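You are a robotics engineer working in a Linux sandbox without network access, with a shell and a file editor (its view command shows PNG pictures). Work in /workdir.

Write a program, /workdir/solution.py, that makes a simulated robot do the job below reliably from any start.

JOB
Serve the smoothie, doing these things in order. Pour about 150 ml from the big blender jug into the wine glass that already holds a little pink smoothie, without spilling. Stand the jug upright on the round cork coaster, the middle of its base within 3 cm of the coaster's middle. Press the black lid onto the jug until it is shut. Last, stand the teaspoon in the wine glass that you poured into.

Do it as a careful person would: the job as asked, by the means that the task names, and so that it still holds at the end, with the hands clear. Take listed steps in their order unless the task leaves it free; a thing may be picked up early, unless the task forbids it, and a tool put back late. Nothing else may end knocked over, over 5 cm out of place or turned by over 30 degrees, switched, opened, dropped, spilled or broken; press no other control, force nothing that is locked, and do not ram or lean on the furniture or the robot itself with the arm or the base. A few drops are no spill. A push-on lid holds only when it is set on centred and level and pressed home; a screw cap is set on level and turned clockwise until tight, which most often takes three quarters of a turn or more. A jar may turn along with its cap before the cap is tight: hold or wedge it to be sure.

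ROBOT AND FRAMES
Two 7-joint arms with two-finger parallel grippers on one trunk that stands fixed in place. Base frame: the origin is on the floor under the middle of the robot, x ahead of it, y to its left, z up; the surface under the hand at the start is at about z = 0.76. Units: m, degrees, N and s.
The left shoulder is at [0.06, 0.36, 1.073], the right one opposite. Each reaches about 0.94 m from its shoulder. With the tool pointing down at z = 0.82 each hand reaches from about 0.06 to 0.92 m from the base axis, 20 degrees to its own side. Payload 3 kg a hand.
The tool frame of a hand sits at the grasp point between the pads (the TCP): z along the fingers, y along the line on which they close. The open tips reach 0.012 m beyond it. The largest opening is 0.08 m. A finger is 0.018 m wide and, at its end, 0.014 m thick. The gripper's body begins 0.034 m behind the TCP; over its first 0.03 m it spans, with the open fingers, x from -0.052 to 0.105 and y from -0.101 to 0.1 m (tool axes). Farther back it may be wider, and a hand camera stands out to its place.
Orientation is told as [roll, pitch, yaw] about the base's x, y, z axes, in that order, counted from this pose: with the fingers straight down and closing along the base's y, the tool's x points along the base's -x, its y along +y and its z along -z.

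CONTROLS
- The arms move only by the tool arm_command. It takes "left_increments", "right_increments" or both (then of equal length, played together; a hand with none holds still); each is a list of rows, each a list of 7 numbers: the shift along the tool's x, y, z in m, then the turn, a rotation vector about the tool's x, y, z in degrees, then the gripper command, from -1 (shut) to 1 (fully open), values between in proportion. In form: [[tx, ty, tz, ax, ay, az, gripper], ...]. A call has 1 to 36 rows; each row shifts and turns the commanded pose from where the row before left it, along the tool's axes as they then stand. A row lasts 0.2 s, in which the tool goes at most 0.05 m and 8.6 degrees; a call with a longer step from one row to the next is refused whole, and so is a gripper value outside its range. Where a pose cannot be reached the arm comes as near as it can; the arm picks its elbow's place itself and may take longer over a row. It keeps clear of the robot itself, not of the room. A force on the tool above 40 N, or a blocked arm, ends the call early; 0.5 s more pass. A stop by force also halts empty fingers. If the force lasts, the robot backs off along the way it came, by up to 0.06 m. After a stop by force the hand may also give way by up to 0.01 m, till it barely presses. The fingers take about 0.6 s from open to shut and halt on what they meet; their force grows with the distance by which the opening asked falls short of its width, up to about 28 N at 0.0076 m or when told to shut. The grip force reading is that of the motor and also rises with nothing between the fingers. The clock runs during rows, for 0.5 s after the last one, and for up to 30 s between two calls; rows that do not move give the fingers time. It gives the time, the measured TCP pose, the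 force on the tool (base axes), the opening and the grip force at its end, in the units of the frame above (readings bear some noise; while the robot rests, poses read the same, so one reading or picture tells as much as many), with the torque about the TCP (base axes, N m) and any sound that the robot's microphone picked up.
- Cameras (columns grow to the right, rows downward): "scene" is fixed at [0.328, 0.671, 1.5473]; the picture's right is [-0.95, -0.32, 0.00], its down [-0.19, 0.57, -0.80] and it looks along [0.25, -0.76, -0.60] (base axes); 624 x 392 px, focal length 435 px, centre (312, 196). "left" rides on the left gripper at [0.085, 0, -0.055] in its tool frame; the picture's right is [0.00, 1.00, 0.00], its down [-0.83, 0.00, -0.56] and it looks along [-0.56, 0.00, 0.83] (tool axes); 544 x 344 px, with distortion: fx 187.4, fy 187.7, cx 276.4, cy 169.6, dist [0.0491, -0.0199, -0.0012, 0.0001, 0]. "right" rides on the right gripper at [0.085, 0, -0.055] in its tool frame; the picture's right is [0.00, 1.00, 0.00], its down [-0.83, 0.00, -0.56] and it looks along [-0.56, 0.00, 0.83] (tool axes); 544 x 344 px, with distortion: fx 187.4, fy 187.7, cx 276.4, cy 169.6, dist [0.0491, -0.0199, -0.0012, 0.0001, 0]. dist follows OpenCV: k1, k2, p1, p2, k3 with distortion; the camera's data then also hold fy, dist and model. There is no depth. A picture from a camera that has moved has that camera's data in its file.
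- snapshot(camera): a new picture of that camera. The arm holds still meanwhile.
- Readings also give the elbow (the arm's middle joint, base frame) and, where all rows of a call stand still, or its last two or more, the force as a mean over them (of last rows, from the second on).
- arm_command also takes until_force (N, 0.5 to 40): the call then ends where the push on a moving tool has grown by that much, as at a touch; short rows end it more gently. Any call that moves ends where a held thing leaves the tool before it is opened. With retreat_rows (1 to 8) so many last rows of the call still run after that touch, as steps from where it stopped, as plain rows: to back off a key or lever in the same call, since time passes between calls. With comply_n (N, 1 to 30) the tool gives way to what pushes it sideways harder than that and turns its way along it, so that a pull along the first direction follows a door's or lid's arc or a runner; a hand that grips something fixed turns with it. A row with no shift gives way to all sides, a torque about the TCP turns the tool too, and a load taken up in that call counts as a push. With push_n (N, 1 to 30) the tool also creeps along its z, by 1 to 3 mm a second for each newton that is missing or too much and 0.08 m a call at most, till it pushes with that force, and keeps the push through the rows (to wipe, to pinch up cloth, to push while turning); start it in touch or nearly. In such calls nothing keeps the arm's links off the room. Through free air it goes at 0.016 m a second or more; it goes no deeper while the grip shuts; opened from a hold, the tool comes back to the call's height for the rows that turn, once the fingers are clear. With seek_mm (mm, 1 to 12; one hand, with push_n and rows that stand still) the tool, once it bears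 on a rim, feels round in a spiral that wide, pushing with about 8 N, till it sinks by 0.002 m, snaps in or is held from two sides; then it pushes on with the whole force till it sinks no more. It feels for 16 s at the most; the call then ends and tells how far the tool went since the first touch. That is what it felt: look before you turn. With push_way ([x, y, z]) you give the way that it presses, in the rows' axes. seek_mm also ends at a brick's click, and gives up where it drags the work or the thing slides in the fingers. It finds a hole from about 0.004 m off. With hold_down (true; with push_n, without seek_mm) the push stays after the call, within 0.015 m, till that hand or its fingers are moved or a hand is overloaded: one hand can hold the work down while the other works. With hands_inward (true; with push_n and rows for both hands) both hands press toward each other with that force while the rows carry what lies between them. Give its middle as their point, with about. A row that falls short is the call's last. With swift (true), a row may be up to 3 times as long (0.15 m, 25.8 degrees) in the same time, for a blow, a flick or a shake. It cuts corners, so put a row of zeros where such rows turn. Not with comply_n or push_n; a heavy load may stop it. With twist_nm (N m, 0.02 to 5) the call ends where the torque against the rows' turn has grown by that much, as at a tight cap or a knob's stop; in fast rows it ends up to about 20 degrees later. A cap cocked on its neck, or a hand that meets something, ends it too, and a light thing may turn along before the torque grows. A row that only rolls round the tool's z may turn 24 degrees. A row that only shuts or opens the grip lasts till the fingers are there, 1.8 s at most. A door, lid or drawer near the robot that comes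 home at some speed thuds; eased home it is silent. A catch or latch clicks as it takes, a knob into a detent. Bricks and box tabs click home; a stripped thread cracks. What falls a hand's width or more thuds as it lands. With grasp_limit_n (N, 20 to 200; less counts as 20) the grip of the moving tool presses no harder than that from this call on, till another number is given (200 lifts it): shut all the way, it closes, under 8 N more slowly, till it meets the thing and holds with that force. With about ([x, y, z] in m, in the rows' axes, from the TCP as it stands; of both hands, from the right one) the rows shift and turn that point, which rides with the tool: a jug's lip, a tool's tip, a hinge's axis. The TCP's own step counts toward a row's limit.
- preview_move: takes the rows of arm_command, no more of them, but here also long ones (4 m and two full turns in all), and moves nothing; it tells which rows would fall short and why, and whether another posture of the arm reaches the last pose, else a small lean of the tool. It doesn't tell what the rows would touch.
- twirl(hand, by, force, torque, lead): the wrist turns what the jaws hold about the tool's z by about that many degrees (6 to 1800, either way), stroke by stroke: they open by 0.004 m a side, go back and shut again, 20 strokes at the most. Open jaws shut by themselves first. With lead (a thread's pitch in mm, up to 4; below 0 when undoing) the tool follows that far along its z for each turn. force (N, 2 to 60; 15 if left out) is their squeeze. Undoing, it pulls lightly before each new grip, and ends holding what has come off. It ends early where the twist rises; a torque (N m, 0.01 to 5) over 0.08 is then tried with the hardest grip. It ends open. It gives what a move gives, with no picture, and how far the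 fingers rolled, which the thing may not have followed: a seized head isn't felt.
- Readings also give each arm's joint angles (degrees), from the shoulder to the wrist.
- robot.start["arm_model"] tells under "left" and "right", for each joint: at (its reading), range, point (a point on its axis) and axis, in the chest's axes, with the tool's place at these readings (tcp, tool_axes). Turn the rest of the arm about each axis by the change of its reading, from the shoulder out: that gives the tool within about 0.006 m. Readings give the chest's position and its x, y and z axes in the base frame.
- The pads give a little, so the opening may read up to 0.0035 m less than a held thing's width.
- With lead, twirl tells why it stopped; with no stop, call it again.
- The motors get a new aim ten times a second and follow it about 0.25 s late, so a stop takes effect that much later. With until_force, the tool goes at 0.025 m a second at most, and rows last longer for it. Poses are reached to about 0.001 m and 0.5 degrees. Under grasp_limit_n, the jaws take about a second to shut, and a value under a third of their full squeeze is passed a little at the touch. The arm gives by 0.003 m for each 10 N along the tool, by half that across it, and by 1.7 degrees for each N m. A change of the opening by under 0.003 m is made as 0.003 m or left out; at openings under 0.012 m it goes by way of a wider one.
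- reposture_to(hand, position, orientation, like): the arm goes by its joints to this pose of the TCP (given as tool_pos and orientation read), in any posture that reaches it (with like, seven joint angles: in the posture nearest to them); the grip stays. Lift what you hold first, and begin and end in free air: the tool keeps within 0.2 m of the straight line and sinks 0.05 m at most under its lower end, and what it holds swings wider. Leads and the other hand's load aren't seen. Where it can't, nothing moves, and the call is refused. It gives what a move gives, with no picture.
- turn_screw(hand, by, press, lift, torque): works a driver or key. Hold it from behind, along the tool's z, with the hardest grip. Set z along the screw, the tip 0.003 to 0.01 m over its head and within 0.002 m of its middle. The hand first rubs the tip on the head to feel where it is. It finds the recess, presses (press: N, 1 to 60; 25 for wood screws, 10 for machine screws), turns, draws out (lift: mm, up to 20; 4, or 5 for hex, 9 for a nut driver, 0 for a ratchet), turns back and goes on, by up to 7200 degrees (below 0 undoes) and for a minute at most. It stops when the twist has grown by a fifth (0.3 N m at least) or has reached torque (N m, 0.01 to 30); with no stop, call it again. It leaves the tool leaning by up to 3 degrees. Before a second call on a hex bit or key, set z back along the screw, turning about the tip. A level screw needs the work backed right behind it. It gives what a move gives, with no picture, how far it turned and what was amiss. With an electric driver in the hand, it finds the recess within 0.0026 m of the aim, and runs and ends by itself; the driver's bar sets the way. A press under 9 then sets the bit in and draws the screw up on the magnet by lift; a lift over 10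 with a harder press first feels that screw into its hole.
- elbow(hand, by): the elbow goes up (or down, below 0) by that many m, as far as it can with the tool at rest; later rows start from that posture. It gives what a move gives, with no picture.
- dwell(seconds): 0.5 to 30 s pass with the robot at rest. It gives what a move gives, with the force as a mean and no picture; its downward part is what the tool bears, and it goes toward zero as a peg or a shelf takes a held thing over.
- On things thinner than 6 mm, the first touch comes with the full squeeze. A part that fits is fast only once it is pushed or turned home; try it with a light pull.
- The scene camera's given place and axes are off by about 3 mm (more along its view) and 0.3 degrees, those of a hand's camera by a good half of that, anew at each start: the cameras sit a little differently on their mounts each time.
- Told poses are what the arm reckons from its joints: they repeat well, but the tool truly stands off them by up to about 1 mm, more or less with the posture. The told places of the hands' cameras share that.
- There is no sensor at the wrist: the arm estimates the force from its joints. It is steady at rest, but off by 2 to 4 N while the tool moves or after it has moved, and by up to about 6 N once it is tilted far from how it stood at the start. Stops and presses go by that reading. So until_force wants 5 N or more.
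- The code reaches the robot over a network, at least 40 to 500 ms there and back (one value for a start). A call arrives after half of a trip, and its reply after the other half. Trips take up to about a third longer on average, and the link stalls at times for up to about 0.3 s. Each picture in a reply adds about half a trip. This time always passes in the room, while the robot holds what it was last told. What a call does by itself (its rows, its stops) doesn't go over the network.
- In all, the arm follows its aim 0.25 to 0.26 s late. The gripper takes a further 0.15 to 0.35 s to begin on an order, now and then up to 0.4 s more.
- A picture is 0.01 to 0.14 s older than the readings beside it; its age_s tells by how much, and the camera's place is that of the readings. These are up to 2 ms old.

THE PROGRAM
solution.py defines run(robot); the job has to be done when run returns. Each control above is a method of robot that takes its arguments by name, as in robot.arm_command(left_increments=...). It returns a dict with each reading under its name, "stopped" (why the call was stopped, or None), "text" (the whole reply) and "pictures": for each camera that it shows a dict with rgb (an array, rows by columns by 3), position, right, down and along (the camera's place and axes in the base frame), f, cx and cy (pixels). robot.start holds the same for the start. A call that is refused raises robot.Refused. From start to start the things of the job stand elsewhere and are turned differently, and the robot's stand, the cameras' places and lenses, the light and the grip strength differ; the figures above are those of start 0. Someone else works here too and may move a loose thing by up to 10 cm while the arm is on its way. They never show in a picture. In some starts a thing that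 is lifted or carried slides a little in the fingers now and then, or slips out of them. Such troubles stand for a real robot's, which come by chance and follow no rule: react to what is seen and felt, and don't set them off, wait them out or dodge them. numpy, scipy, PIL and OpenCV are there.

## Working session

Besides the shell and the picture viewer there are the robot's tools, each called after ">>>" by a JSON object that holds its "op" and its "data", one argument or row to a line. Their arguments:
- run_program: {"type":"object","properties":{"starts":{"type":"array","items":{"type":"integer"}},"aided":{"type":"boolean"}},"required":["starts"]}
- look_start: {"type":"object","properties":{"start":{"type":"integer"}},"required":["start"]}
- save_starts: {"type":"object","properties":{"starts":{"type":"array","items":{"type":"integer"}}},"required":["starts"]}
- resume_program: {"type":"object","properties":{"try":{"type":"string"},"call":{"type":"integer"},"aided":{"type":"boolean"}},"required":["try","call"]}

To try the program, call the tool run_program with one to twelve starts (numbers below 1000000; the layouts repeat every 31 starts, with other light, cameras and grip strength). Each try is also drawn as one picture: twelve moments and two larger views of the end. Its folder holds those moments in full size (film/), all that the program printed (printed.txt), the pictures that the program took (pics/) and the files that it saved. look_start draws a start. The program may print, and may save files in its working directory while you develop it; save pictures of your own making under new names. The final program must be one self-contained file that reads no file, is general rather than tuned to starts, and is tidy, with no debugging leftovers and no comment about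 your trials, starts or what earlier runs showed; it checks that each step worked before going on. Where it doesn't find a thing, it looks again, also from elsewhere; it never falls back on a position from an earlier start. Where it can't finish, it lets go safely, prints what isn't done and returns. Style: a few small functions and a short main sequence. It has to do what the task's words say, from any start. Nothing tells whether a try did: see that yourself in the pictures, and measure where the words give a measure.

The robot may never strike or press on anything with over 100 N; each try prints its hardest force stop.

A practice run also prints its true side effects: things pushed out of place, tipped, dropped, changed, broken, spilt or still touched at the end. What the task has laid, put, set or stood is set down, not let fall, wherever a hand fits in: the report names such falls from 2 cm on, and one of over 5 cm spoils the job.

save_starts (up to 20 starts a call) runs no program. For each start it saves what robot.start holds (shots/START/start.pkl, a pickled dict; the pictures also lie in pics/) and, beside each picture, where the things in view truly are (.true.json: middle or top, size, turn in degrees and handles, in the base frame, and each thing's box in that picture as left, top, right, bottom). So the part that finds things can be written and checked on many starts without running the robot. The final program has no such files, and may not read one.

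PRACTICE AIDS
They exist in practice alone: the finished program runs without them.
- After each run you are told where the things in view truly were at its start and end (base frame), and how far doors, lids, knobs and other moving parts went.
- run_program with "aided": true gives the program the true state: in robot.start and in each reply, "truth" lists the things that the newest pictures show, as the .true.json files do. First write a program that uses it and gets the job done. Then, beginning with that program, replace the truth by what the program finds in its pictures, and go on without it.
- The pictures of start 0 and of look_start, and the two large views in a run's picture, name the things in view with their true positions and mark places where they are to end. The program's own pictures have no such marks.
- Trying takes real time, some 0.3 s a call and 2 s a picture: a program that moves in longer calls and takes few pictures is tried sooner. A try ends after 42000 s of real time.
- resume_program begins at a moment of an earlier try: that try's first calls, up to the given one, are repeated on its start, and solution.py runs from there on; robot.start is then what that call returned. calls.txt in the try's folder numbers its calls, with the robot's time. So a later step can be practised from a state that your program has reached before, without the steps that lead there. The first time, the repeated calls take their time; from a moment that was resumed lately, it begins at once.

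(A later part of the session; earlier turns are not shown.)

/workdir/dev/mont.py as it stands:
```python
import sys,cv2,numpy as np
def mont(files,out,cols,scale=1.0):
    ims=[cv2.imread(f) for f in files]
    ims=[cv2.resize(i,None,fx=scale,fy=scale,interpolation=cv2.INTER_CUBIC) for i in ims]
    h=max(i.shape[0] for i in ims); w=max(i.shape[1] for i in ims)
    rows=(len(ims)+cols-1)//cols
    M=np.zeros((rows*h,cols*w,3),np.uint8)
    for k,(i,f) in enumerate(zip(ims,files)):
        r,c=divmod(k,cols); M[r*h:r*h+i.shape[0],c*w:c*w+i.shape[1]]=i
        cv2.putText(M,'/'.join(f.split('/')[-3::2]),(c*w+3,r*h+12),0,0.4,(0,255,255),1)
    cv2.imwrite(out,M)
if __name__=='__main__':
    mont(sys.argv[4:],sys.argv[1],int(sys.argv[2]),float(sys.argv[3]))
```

View /workdir/v/a.png

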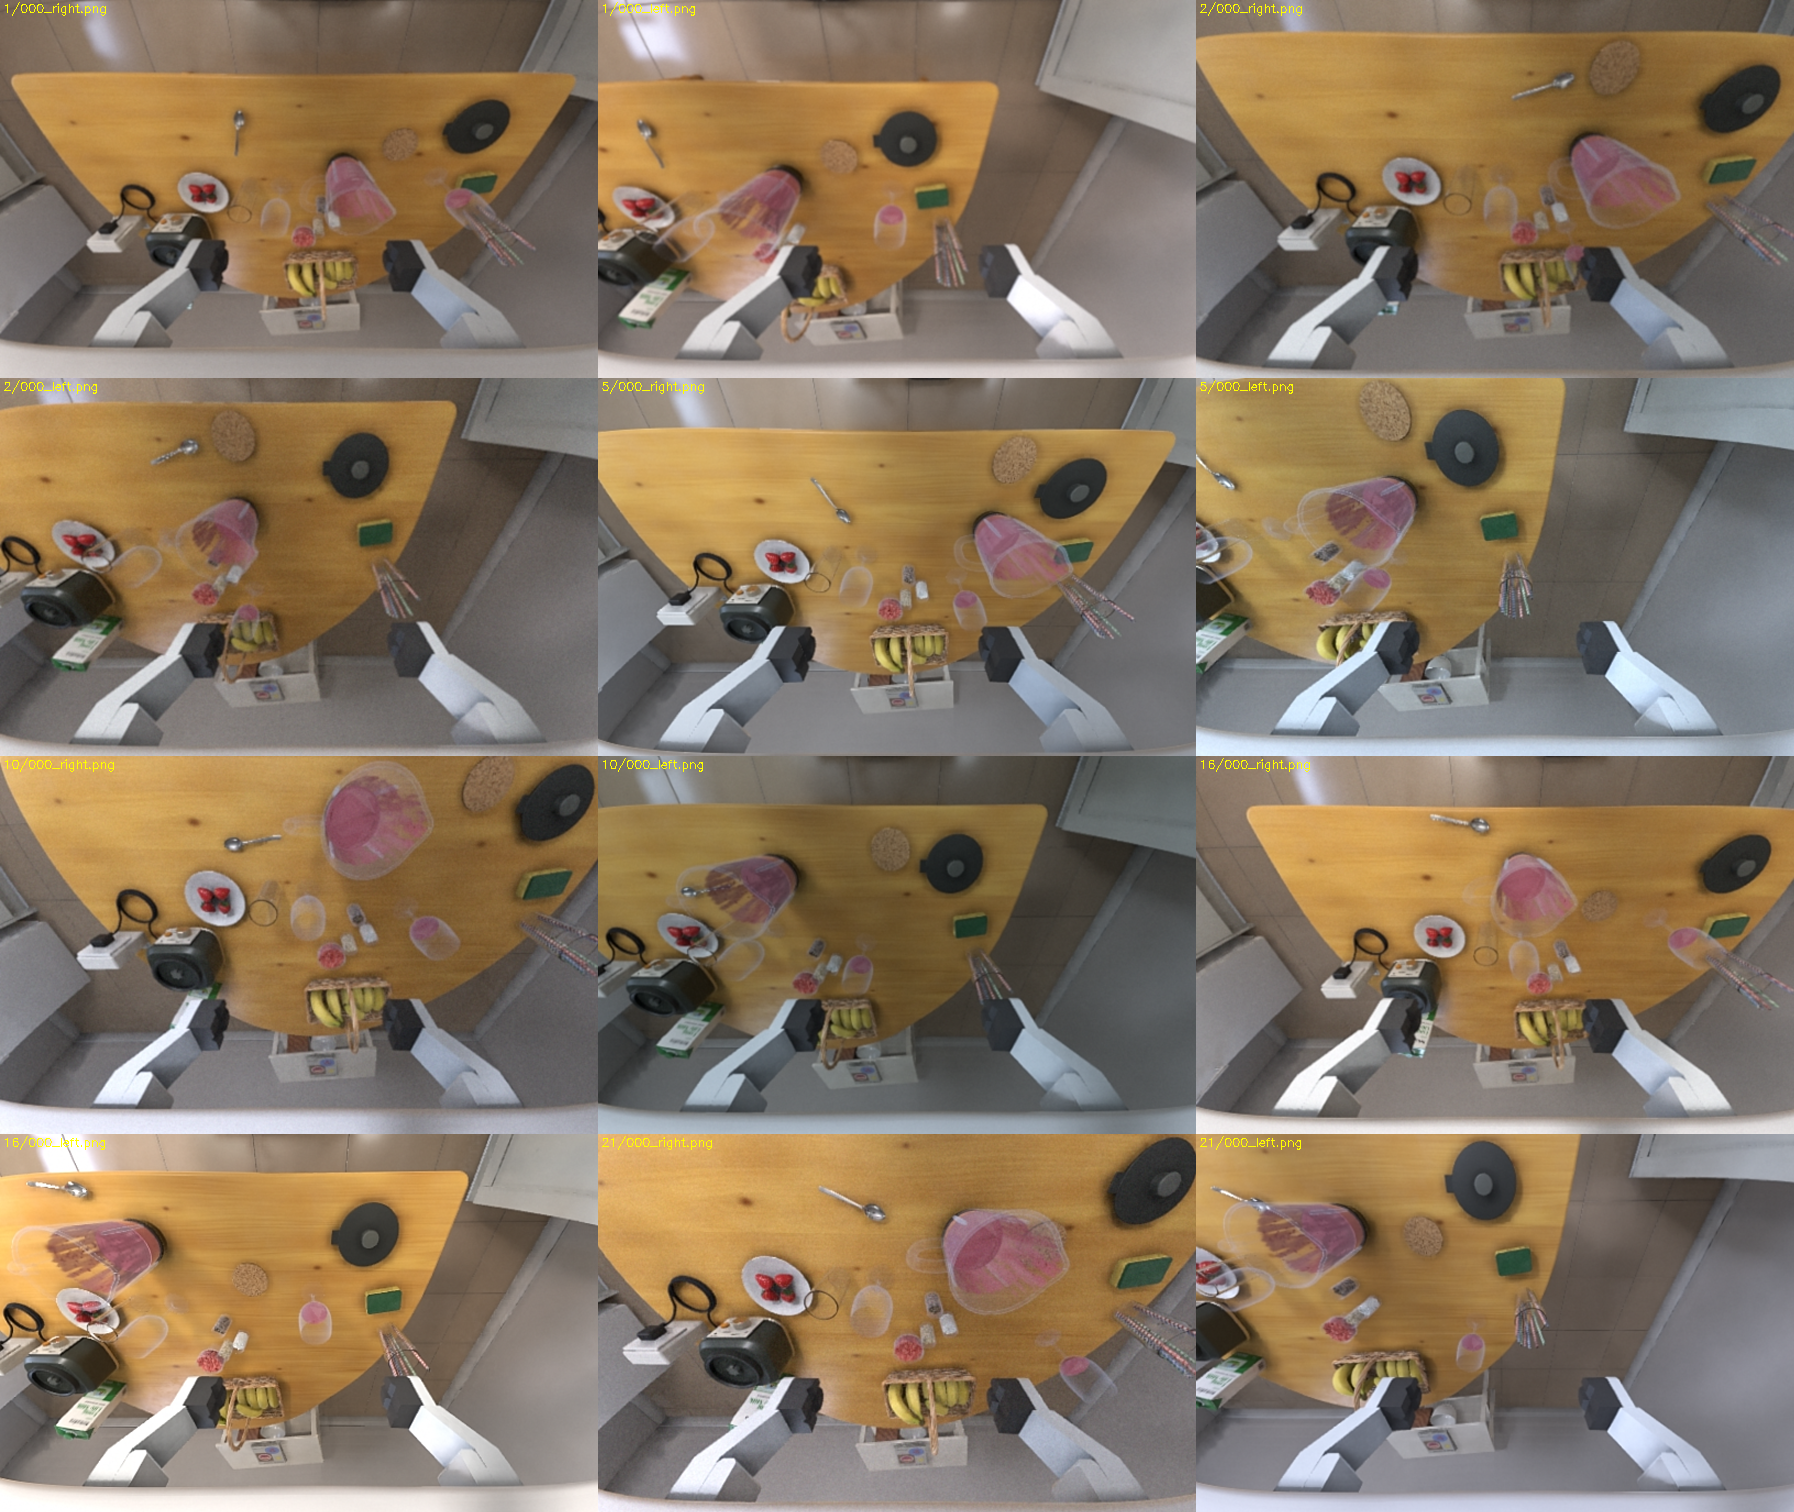

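View /workdir/v/b.png

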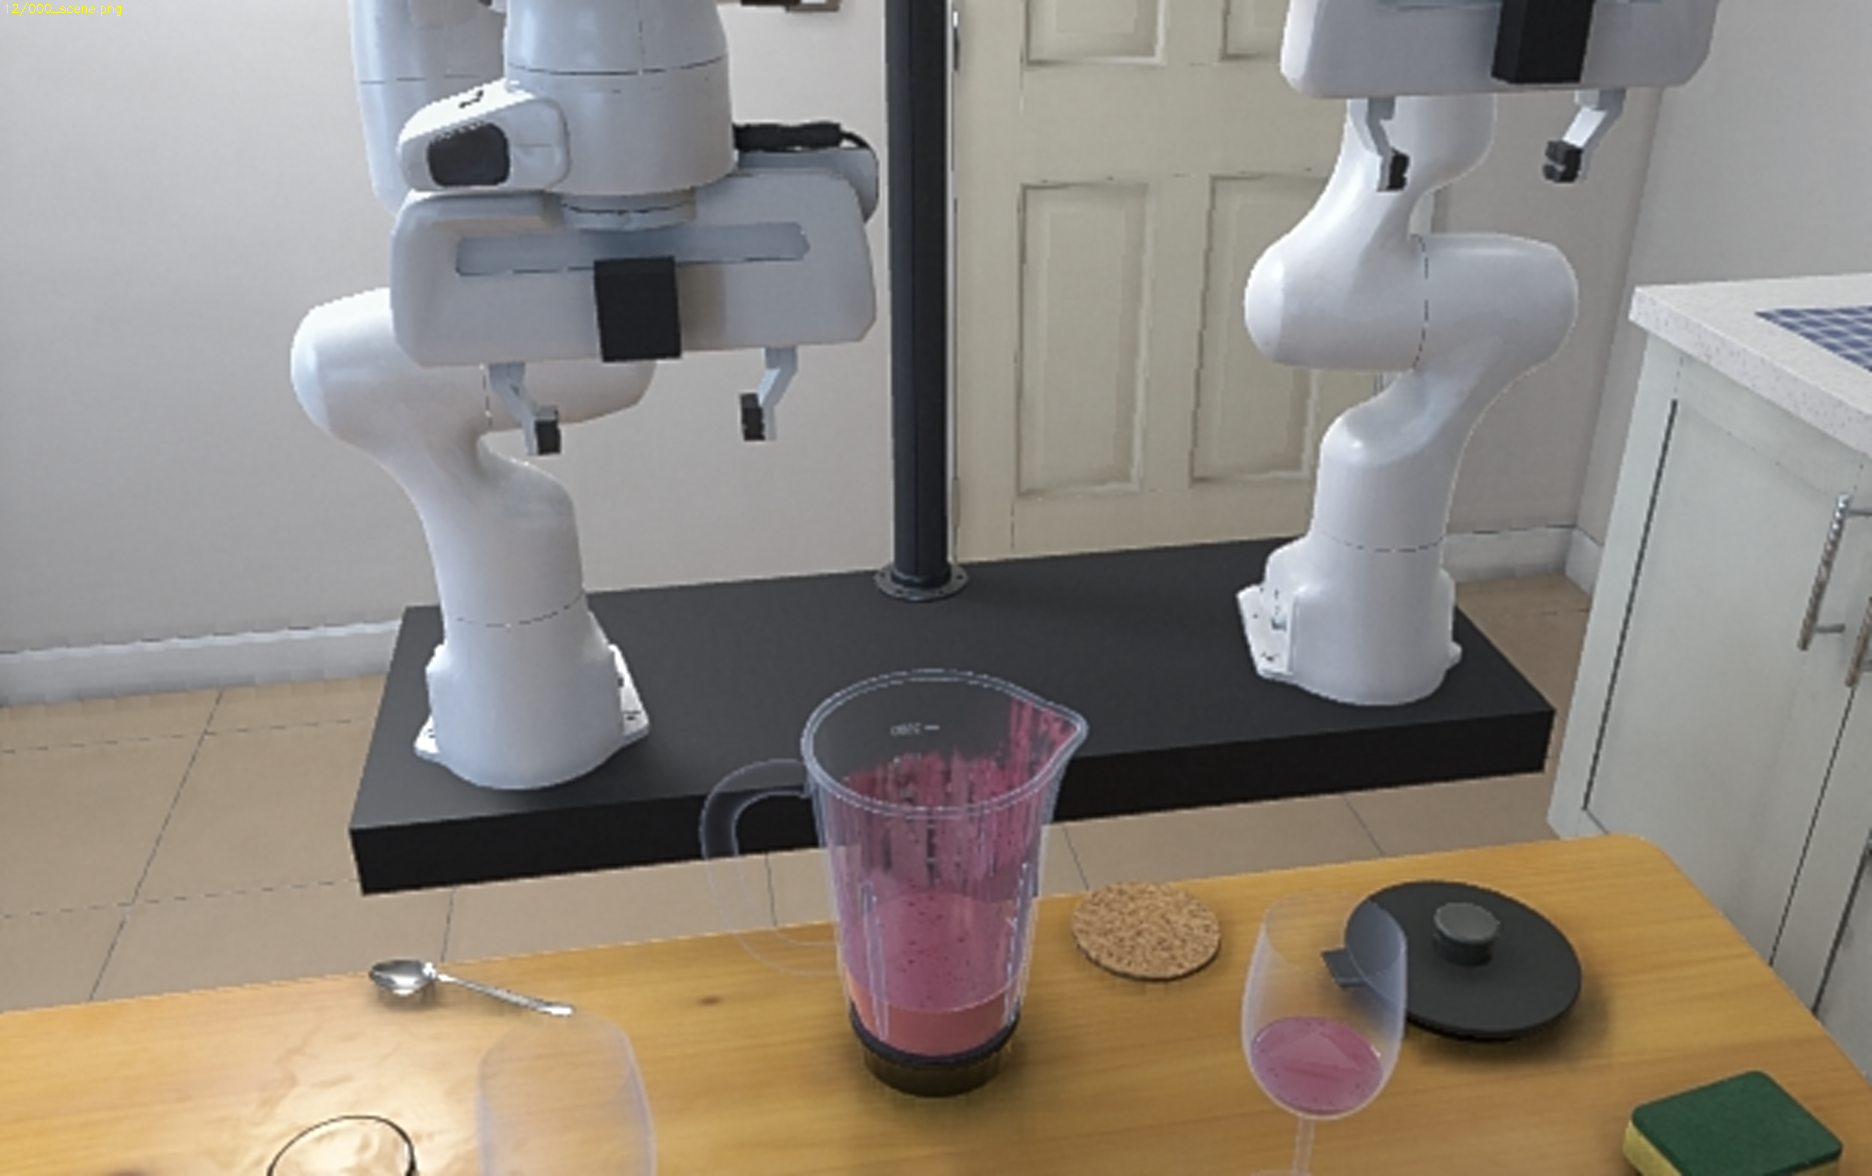

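```bash
cd /workdir; cat > dev/base.py <<'E'
import numpy as np, cv2, pickle, time
from scipy.spatial.transform import Rotation as Rot
np.set_printoptions(precision=4, suppress=True, linewidth=200)
R0 = np.diag([-1., 1., -1.])
def rpy(r,p,y): return Rot.from_euler('xyz',[r,p,y],degrees=True).as_matrix()@R0
def rot(axis,deg): return Rot.from_rotvec(np.radians(deg)*np.asarray(axis,float)/np.linalg.norm(axis)).as_matrix()
def unit(v): v=np.asarray(v,float); return v/np.linalg.norm(v)
CAMP=np.array([0.085,0,-0.055]); CAMR=np.array([[0,1,0],[-0.8275,0,-0.5614],[-0.5614,0,0.8275]]).T
class Bot:
    def __init__(s,robot):
        s.r=robot; s.last=robot.start; s.grip={h:(1. if s.last[h+'_gripper_width']>0.07 else -1.) for h in('left','right')}; s.n=0
    def pose(s,h): return np.array(s.last[h+'_tool_pos']), rpy(*s.last[h+'_orientation'])
    def rows(s,h,way,step=0.03,turn=7.,start=None):
        p,R=start or s.pose(h); out=[]
        for q,Q in way:
            q=np.asarray(q,float); w=Rot.from_matrix(R.T@Q).as_rotvec()
            n=max(1,int(np.ceil(max(np.linalg.norm(q-p)/step,np.degrees(np.linalg.norm(w))/turn))))
            d=(q-p)/n; dR=Rot.from_rotvec(w/n).as_matrix()
            for i in range(n):
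                out.append([*(R.T@d),*np.degrees(w/n),s.grip[h]]); R=R@dR
            p,R=q,Q
        return [[float(x) for x in r] for r in out]
    def send(s,h,rows,**kw):
        for i in range(0,len(rows),36):
            s.last=s.r.arm_command(**{h+'_increments':rows[i:i+36]},**kw)
            if s.last['stopped']: print('STOP',s.last['stopped']); break
        return s.last
    def go(s,h,p,R,step=0.04,turn=8.,**kw):
        r=s.send(h,s.rows(h,[(p,R)],step,turn),**kw); q,Q=s.pose(h)
        print(h,'err',q-p,round(np.degrees(Rot.from_matrix(R.T@Q).magnitude()),2),'F',r[h+'_contact_force'],'M',r[h+'_moment'],'q',r[h+'_joint angles'],'w',r[h+'_gripper_width'],r[h+'_gripper_force'],'t',r['time'])
        return r
    def jaw(s,h,g,n=1,**kw):
        s.grip[h]=g; r=s.send(h,[[0,0,0,0,0,0,g]]*n,**kw); print('jaw',r[h+'_gripper_width'],r[h+'_gripper_force'],'F',r[h+'_contact_force'],'M',r[h+'_moment']); return r
    def snap(s,c,name=None):
        r=s.r.snapshot(camera=c); pic=r['pictures'][c]
        if name: pickle.dump({'pic':pic,'truth':r.get('truth'),'r':{k:v for k,v in r.items() if k!='pictures'}},open(name+'.pkl','wb'))
        return pic
def lookpose(cam,target,side=(0,1,0)):
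    a=unit(np.array(target,float)-cam); r=np.array(side,float); r=unit(r-a*(r@a)); d=np.cross(a,r)
    R=np.c_[r,d,a]@CAMR.T
    U,_,V=np.linalg.svd(R); R=U@V
    return np.array(cam,float)-R@CAMP,R
E
cat > dev/e1.py <<'E'
def run(robot):
    b=Bot(robot)
    print(robot.start.get('truth'))
    J=np.array([0.57,-0.111,0.88])
    b.go('left',[0.45,0.35,1.25],rpy(0,0,0))
    print(b.last['text']); print(b.last.keys(), b.last['pictures'].keys())
    b.go('right',*lookpose(np.array([0.57,-0.12,1.16]),[0.60,-0.12,0.76])); b.snap('right','top')
    print(b.last['text'])
    b.go('right',*lookpose(np.array([0.40,-0.13,1.12]),J)); b.snap('right','obl')
    b.go('right',*lookpose(np.array([0.33,-0.13,0.99]),J+[0,-0.02,0.03])); b.snap('right','side')
    b.go('right',*lookpose(np.array([0.33,-0.13,0.88]),J+[0,-0.02,0.0])); b.snap('right','side2')
    b.go('right',*lookpose(np.array([0.38,-0.20,0.92]),[0.57,-0.20,0.9])); b.snap('right','handle')
    b.go('right',[0.45,-0.3,1.15],rpy(0,0,0))
    b.go('right',[0.57,-0.24,1.06],rpy(0,0,90)); b.snap('right','htop')
    b.go('right',[0.57,-0.17,1.06],rpy(0,0,90)); b.snap('right','htop2')
    b.go('right',[0.45,-0.3,1.15],rpy(0,0,0))
    b.go('left',*lookpose(np.array([0.5,0.25,1.0]),[0.53,0.25,0.76])); b.snap('left','lidtop')
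    b.go('left',*lookpose(np.array([0.33,0.25,0.85]),[0.53,0.25,0.8])); b.snap('left','lidside')
    b.go('left',[0.5,0.2,1.15],rpy(0,0,0))
    b.go('left',*lookpose(np.array([0.70,0.15,1.08]),[0.845,0.037,0.92],(0.6,0.8,0))); b.snap('left','gl1')
    b.go('left',*lookpose(np.array([0.70,0.15,0.90]),[0.845,0.037,0.89],(0.6,0.8,0))); b.snap('left','gl2')
    b.snap('scene','sc')
E
cat dev/base.py dev/e1.py > solution.py
```

```text
(no output)
```

>>> {"op": "run_program", "data": {
  "starts": [0],
  "aided": true
}}

```text
start 0: the program ran to its end; ended at 36 s after 27 calls; force stops 0; side effects: none; picture: runs/003_start0/film.png
truly, at the start (base frame, m): blender jug middle [0.57, -0.131, 0.873], turned 90.0 degrees; wine glass middle [0.845, 0.037, 0.86], turned 122.0 degrees; coaster middle [0.566, 0.064, 0.763], turned -50.0 degrees; teaspoon middle [0.408, -0.171, 0.767], turned 164.0 degrees; wine glass middle [0.675, -0.295, 0.86], turned -90.0 degrees
truly, at the end (base frame, m): blender jug middle [0.57, -0.131, 0.873], turned 90.0 degrees; wine glass middle [0.845, 0.037, 0.86], turned 122.0 degrees; coaster middle [0.566, 0.064, 0.763], turned -50.0 degrees; teaspoon middle [0.408, -0.171, 0.767], turned 164.0 degrees; shot glass of sesame seeds middle [0.791, -0.113, 0.798], turned -90.0 degrees; paper straw middle [0.772, 0.336, 0.868], turned -84.0 degrees; paper straw middle [0.785, 0.34, 0.868], turned -50.0 degrees; paper straw middle [0.792, 0.346, 0.868], turned -37.0 degrees; paper straw middle [0.797, 0.353, 0.868], turned -26.0 degrees; paper straw middle [0.8, 0.362, 0.868], turned -14.0 degrees; shot glass of chia seeds middle [0.728, -0.158, 0.798], turned -90.0 degrees; paper straw middle [0.798, 0.376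, 0.868], turned 15.0 degrees; glass of straws middle [0.769, 0.366, 0.835], turned -90.0 degrees; shot glass of hemp seeds middle [0.828, -0.166, 0.798], turned -90.0 degrees; paper straw middle [0.745, 0.385, 0.868], turned 145.0 degrees; paper straw middle [0.792, 0.387, 0.868], turned 48.0 degrees
9.9, -5.3, 121.8, -2.6, 87.9, 4.1]
left_elbow: [-0.0243, 0.38, 1.388]
right_tool_pos: [0.616, -0.1198, 1.071]
right_orientation: [0.2, 29.8, 0.1]
right_contact_force: [-1.0, 0.6, 0.1]
right_moment: [-0.05, -0.14, 0.04]
right_gripper_width: 0.0799
right_gripper_force: 0.0
right_joint angles: [12.7, 30.6, 9.6, 73.7, 6.4, 103.7, 22.2]
right_elbow: [0.2821, -0.2961, 1.3031]
right joints allow a turn about the tool's z of: [100.0, -260.0]
chest position: [-0.0004, 0.0, 1.0729]
chest axes: [[1.0, 0.0001, 0.0004], [-0.0001, 1.0, 0.0], [-0.0004, 0.0, 1.0]]
right err [ 0.0009  0.0008 -0.0008] 0.19 F [0.8, 0.5, -1.5] M [-0.06, 0.02, 0.08] q [15.4, -11.2, 12.5, 132.3, 5.6, 56.4, 22.8] w 0.0799 0.0 t 6.0
right err [-0.001  -0.0007  0.    ] 0.36 F [1.7, -0.3, -2.0] M [0.19, 0.06, -0.05] q [-7.4, -27.7, 41.9, 164.1, -27.1, 7.0, 62.2] w 0.0799 0.0 t 8.5
right err [ 0.0005 -0.0006 -0.0001] 0.45 F [1.0, -0.5, -1.7] M [0.07, -0.08, -0.03] q [-46.1, -60.4, 94.3, 168.9, -19.5, -28.1, 90.0] w 0.0799 0.0 t 9.9
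right err [0.001  0.001  0.0013] 0.42 F [1.6, -0.3, -1.6] M [0.05, 0.01, 0.05] q [-61.9, -43.1, 85.0, 167.2, -26.1, -32.6, 67.5] w 0.0799 0.0 t 11.3
right err [-0.0006  0.0002 -0.001 ] 0.41 F [-0.8, 0.3, -0.7] M [0.09, -0.22, 0.01] q [27.5, -31.1, -15.8, 136.5, -8.0, 73.8, 16.2] w 0.0799 0.2 t 14.1
right err [ 0.0002 -0.0011 -0.0002] 0.41 F [0.3, 0.5, -0.9] M [0.01, -0.06, 0.17] q [41.5, -3.7, -27.9, 124.1, -2.4, 59.2, -75.2] w 0.0799 0.0 t 17.1
right err [0.0001 0.     0.    ] 0.35 F [0.2, -0.4, -2.0] M [0.17, -0.25, 0.12] q [44.2, 0.0, -23.7, 120.2, -0.2, 59.6, -69.2] w 0.0799 0.0 t 18.3
right err [ 0.0008 -0.0002  0.0001] 0.33 F [0.8, 0.4, -1.1] M [-0.03, 0.02, 0.12] q [29.8, -31.3, -17.6, 136.2, -9.3, 74.0, 17.4] w 0.0799 0.0 t 21.5
left err [-0.     -0.0005  0.0012] 0.11 F [-3.0, -0.8, 2.3] M [0.02, -0.45, 0.02] q [11.8, 19.4, -1.0, 114.5, 5.4, 72.8, 8.1] w 0.0799 0.2 t 24.1
left err [ 0.0002  0.001  -0.0003] 0.18 F [-2.5, 3.6, -0.6] M [-0.31, -0.29, -0.34] q [126.7, 57.3, -74.9, 159.7, 142.0, 24.9, -70.4] w 0.0799 0.0 t 28.5
left err [-0.0005 -0.0001  0.0008] 0.35 F [-1.9, -0.9, 0.0] M [0.21, -0.3, 0.04] q [127.0, 38.2, -121.5, 122.9, 32.1, 80.8, -6.3] w 0.0799 0.0 t 31.1
left err [-0.0007 -0.001  -0.0013] 0.34 F [-0.9, 1.4, 1.3] M [-0.2, -0.03, 0.1] q [54.4, 44.6, -51.4, 76.1, 44.6, 63.9, -38.4] w 0.0799 0.1 t 33.5
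left err [ 0.0009  0.0002 -0.    ] 0.16 F [-0.7, -0.4, 0.4] M [-0.19, -0.08, 0.06] q [46.2, 40.8, -28.5, 95.0, 110.3, 23.3, -105.2] w 0.0799 0.1 t 35.4
```

```bash
cd /workdir; ls runs/003_start0 runs/003_start0/pics; head -c 3500 runs/003_start0/printed.txt; cat runs/003_start0/calls.txt | head -30
```

```text
runs/003_start0:
calls.txt
film
film.png
gl1.pkl
gl2.pkl
handle.pkl
htop.pkl
htop2.pkl
lidside.pkl
lidtop.pkl
obl.pkl
pics
printed.txt
sc.pkl
side.pkl
side2.pkl
solution.py
top.pkl

runs/003_start0/pics:
000_left.json
000_left.png
000_right.json
000_right.png
000_scene.json
000_scene.png
003_right.json
003_right.png
006_right.json
006_right.png
008_right.json
008_right.png
010_right.json
010_right.png
013_right.json
013_right.png
017_right.json
017_right.png
019_right.json
019_right.png
023_left.json
023_left.png
025_left.json
025_left.png
029_left.json
029_left.png
031_left.json
031_left.png
032_scene.json
032_scene.png
[{'name': 'blender jug', 'centre': [0.57, -0.131, 0.873], 'size': [0.205, 0.143, 0.225], 'yaw': 90.0, 'tilt': 0, 'foot_top_z': [0.76, 0.985], 'handles': [[0.57, -0.219, 0.915]]}, {'name': 'wine glass', 'centre': [0.845, 0.037, 0.86], 'size': [0.077, 0.077, 0.2], 'yaw': 122.0, 'tilt': 0, 'foot_top_z': [0.76, 0.959]}, {'name': 'coaster', 'centre': [0.566, 0.064, 0.763], 'size': [0.1, 0.1, 0.006], 'yaw': -50.0, 'tilt': 0, 'foot_top_z': [0.76, 0.766]}, {'name': 'teaspoon', 'centre': [0.408, -0.171, 0.767], 'size': [0.14, 0.029, 0.014], 'yaw': 164.0, 'tilt': 0, 'foot_top_z': [0.76, 0.774], 'handles': [[0.427, -0.176, 0.767]]}, {'name': 'wine glass', 'centre': [0.675, -0.295, 0.86], 'size': [0.077, 0.077, 0.2], 'yaw': -90.0, 'tilt': 0, 'foot_top_z': [0.76, 0.959]}]
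left err [-0.0007 -0.0002  0.0001] 0.22 F [-3.5, -0.9, 1.3] M [0.16, -0.45, 0.11] q [8.6, -30.0, -5.3, 121.9, -2.5, 87.9, 4.1] w 0.0799 0.2 t 1.8
time: 1.8
left_tool_pos: [0.4493, 0.3498, 1.2501]
left_orientation: [-0.2, -0.1, 0.0]
left_contact_force: [-3.5, -0.9, 1.3]
left_moment: [0.16, -0.45, 0.11]
left_gripper_width: 0.0799
left_gripper_force: 0.2
left_joint angles: [8.6, -30.0, -5.3, 121.9, -2.5, 87.9, 4.1]
left_elbow: [-0.025, 0.3811, 1.388]
right_tool_pos: [0.5265, -0.2023, 1.2417]
right_orientation: [-0.1, 0.0, 0.0]
right_contact_force: [-0.1, 0.9, -2.2]
right_moment: [-0.04, -0.01, -0.06]
right_gripper_width: 0.0799
right_gripper_force: 0.1
right_joint angles: [10.2, -12.2, 7.5, 106.9, 1.5, 85.2, 17.5]
right_elbow: [0.0714, -0.347, 1.399]
left joints allow a turn about the tool's z of: [280.0, -190.0]
chest position: [0.0002, -0.0002, 1.0729]
chest axes: [[1.0, 0.0, -0.0002], [0.0, 1.0, 0.0002], [0.0002, -0.0002, 1.0]]
dict_keys(['stopped', 'text', 'time', 'left_tool_pos', 'left_orientation', 'left_contact_force', 'left_moment', 'left_gripper_width', 'left_gripper_force', 'left_joint angles', 'left_elbow', 'right_tool_pos', 'right_orientation', 'right_contact_force', 'right_moment', 'right_gripper_width', 'right_gripper_force', 'right_joint angles', 'right_elbow', "left joints allow a turn about the tool's z of", 'chest position', 'chest axes', 'truth', 'pictures']) dict_keys([])
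right err [-0.0003  0.0002  0.001 ] 0.19 F [-1.0, 0.6, 0.1] M [-0.05, -0.14, 0.04] q [12.7, 30.6, 9.6, 73.7, 6.4, 103.7, 22.2] w 0.0799 0.0 t 3.6
time: 3.6
left_tool_pos: [0.4492, 0.3497, 1.2502]
left_orientation: [0.0, -0.1, 0.0]
left_contact_force: [-2.0, 0.0, 0.3]
left_moment: [0.04, -0.25, 0.01]
left_gripper_width: 0.0799
left_gripper_force: 0.0
left_joint angles: [8.7, -29.9, -5.3, 121.8, -2.6, 87.9, 4.1]
left_elbow: [-0.0243, 0.38, 1.388]
right_tool_pos: [0.616, -0.1198, 1.071]
right_orientation: [0.2, 29.8, 0.1]
right_contact_force: [-1.0, 0.6, 0.1]
right_moment: [-0.05, -0.14, 0.04]
right_gripper_width: 0.0799
right_gripper_force: 0.0
right_joint angles: [12.7, 30.6, 9.6, 73.7, 6.4, 103.7, 22.2]
right_elbow: [0.2821, -0.2961, 1.3031]
right joints allow a turn about the tool's z of: [100.0, -260.0]
chest position: [-0.0004, 0.0, 1.0729]
chest axes: [[1.0, 0.0001, 0.0004], [-0.0001, 1.0, 0.0], [-0.0004, 0.0, 1.0]]
right err [ 0.0009  0.0008 -0.0008] 0.19 F [0.8, 0.5, -1.5] M [-0.06, 0.02, 0.08] q [15.4, -11.2, 12.5, 132.3, 5.6, 56.4, 22.8] w 0.0799 0.0 t 6.0
right err [-0.001  -0.0007  0.    ] 0.36 F [1.7, -0.3, -2.0] M [0.19, 0.06, -0.05] q [-7.4, -27.7, 41.9, 164.1, -27.1, 7.0, 62.2] w 0.0799 0.0 t 8.5
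right err [ 0.0005 -0.0006 -0.0001] 0.45 F [1.0, -0.5, -1.7] M [0.07, -0.08, -0.03] q [-1 1.8 s arm_command
2 3.6 s arm_command
3 3.7 s snapshot
4 6.0 s arm_command
5 6.1 s snapshot
6 8.5 s arm_command
7 8.6 s snapshot
8 9.9 s arm_command
9 10.0 s snapshot
10 11.3 s arm_command
11 11.4 s snapshot
12 14.1 s arm_command
13 17.1 s arm_command
14 17.2 s snapshot
15 18.3 s arm_command
16 18.4 s snapshot
17 21.5 s arm_command
18 24.1 s arm_command
19 24.2 s snapshot
20 28.5 s arm_command
21 28.6 s snapshot
22 31.1 s arm_command
23 33.5 s arm_command
24 33.6 s snapshot
25 35.4 s arm_command
26 35.5 s snapshot
27 35.7 s snapshot
```

View /workdir/runs/003_start0/film.png

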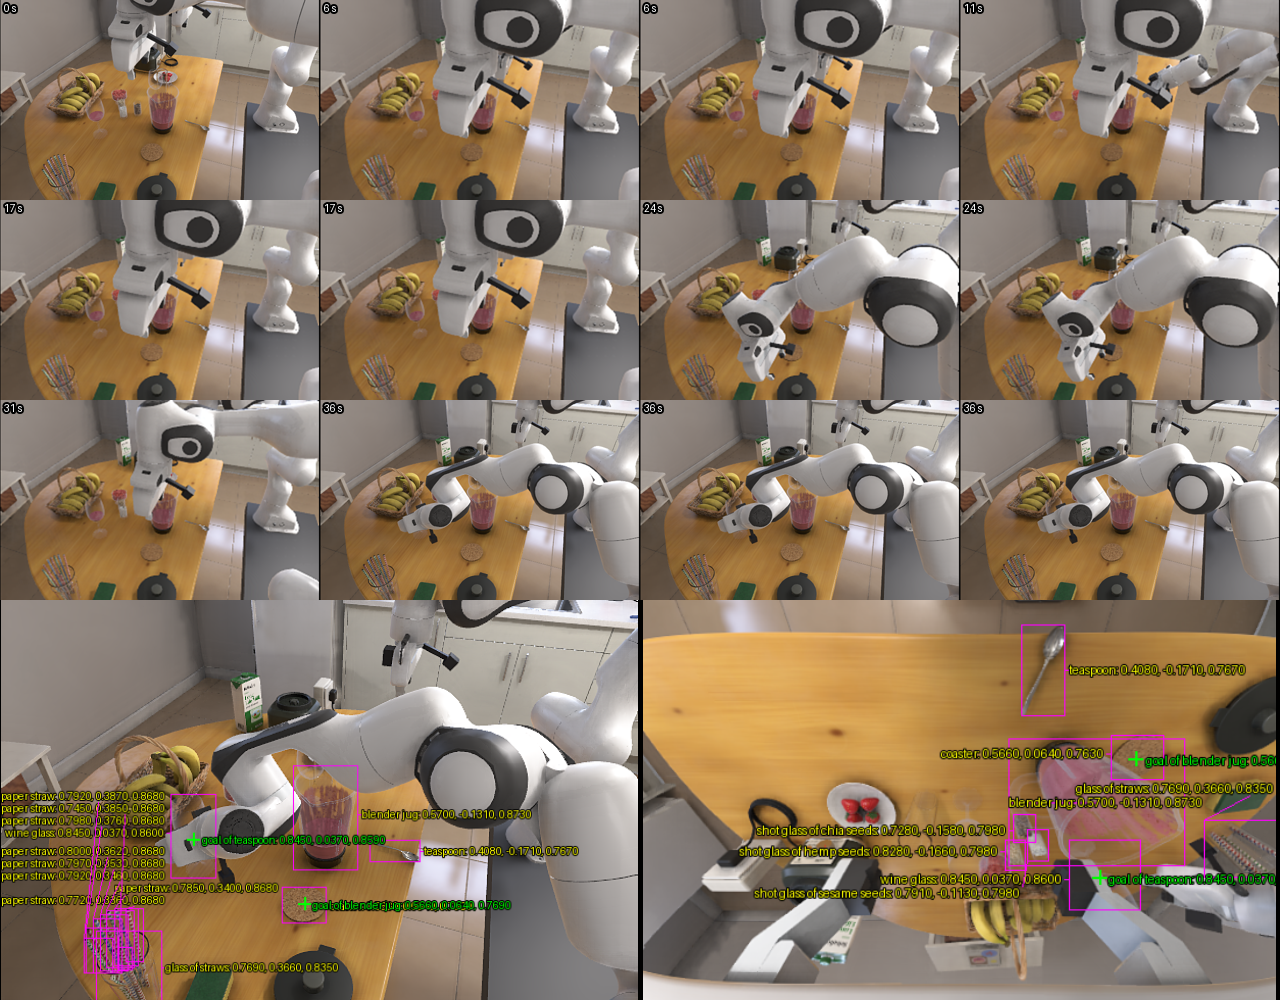

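```bash
cd /workdir; python3 dev/mont.py v/a.png 2 1.75 runs/003_start0/pics/{003,006,008,010,013,017}_right.png;  python3 dev/mont.py v/b.png 2 1.75 runs/003_start0/pics/019_right.png runs/003_start0/pics/{023,025,029,031}_left.png
```

```text
(no output)
```

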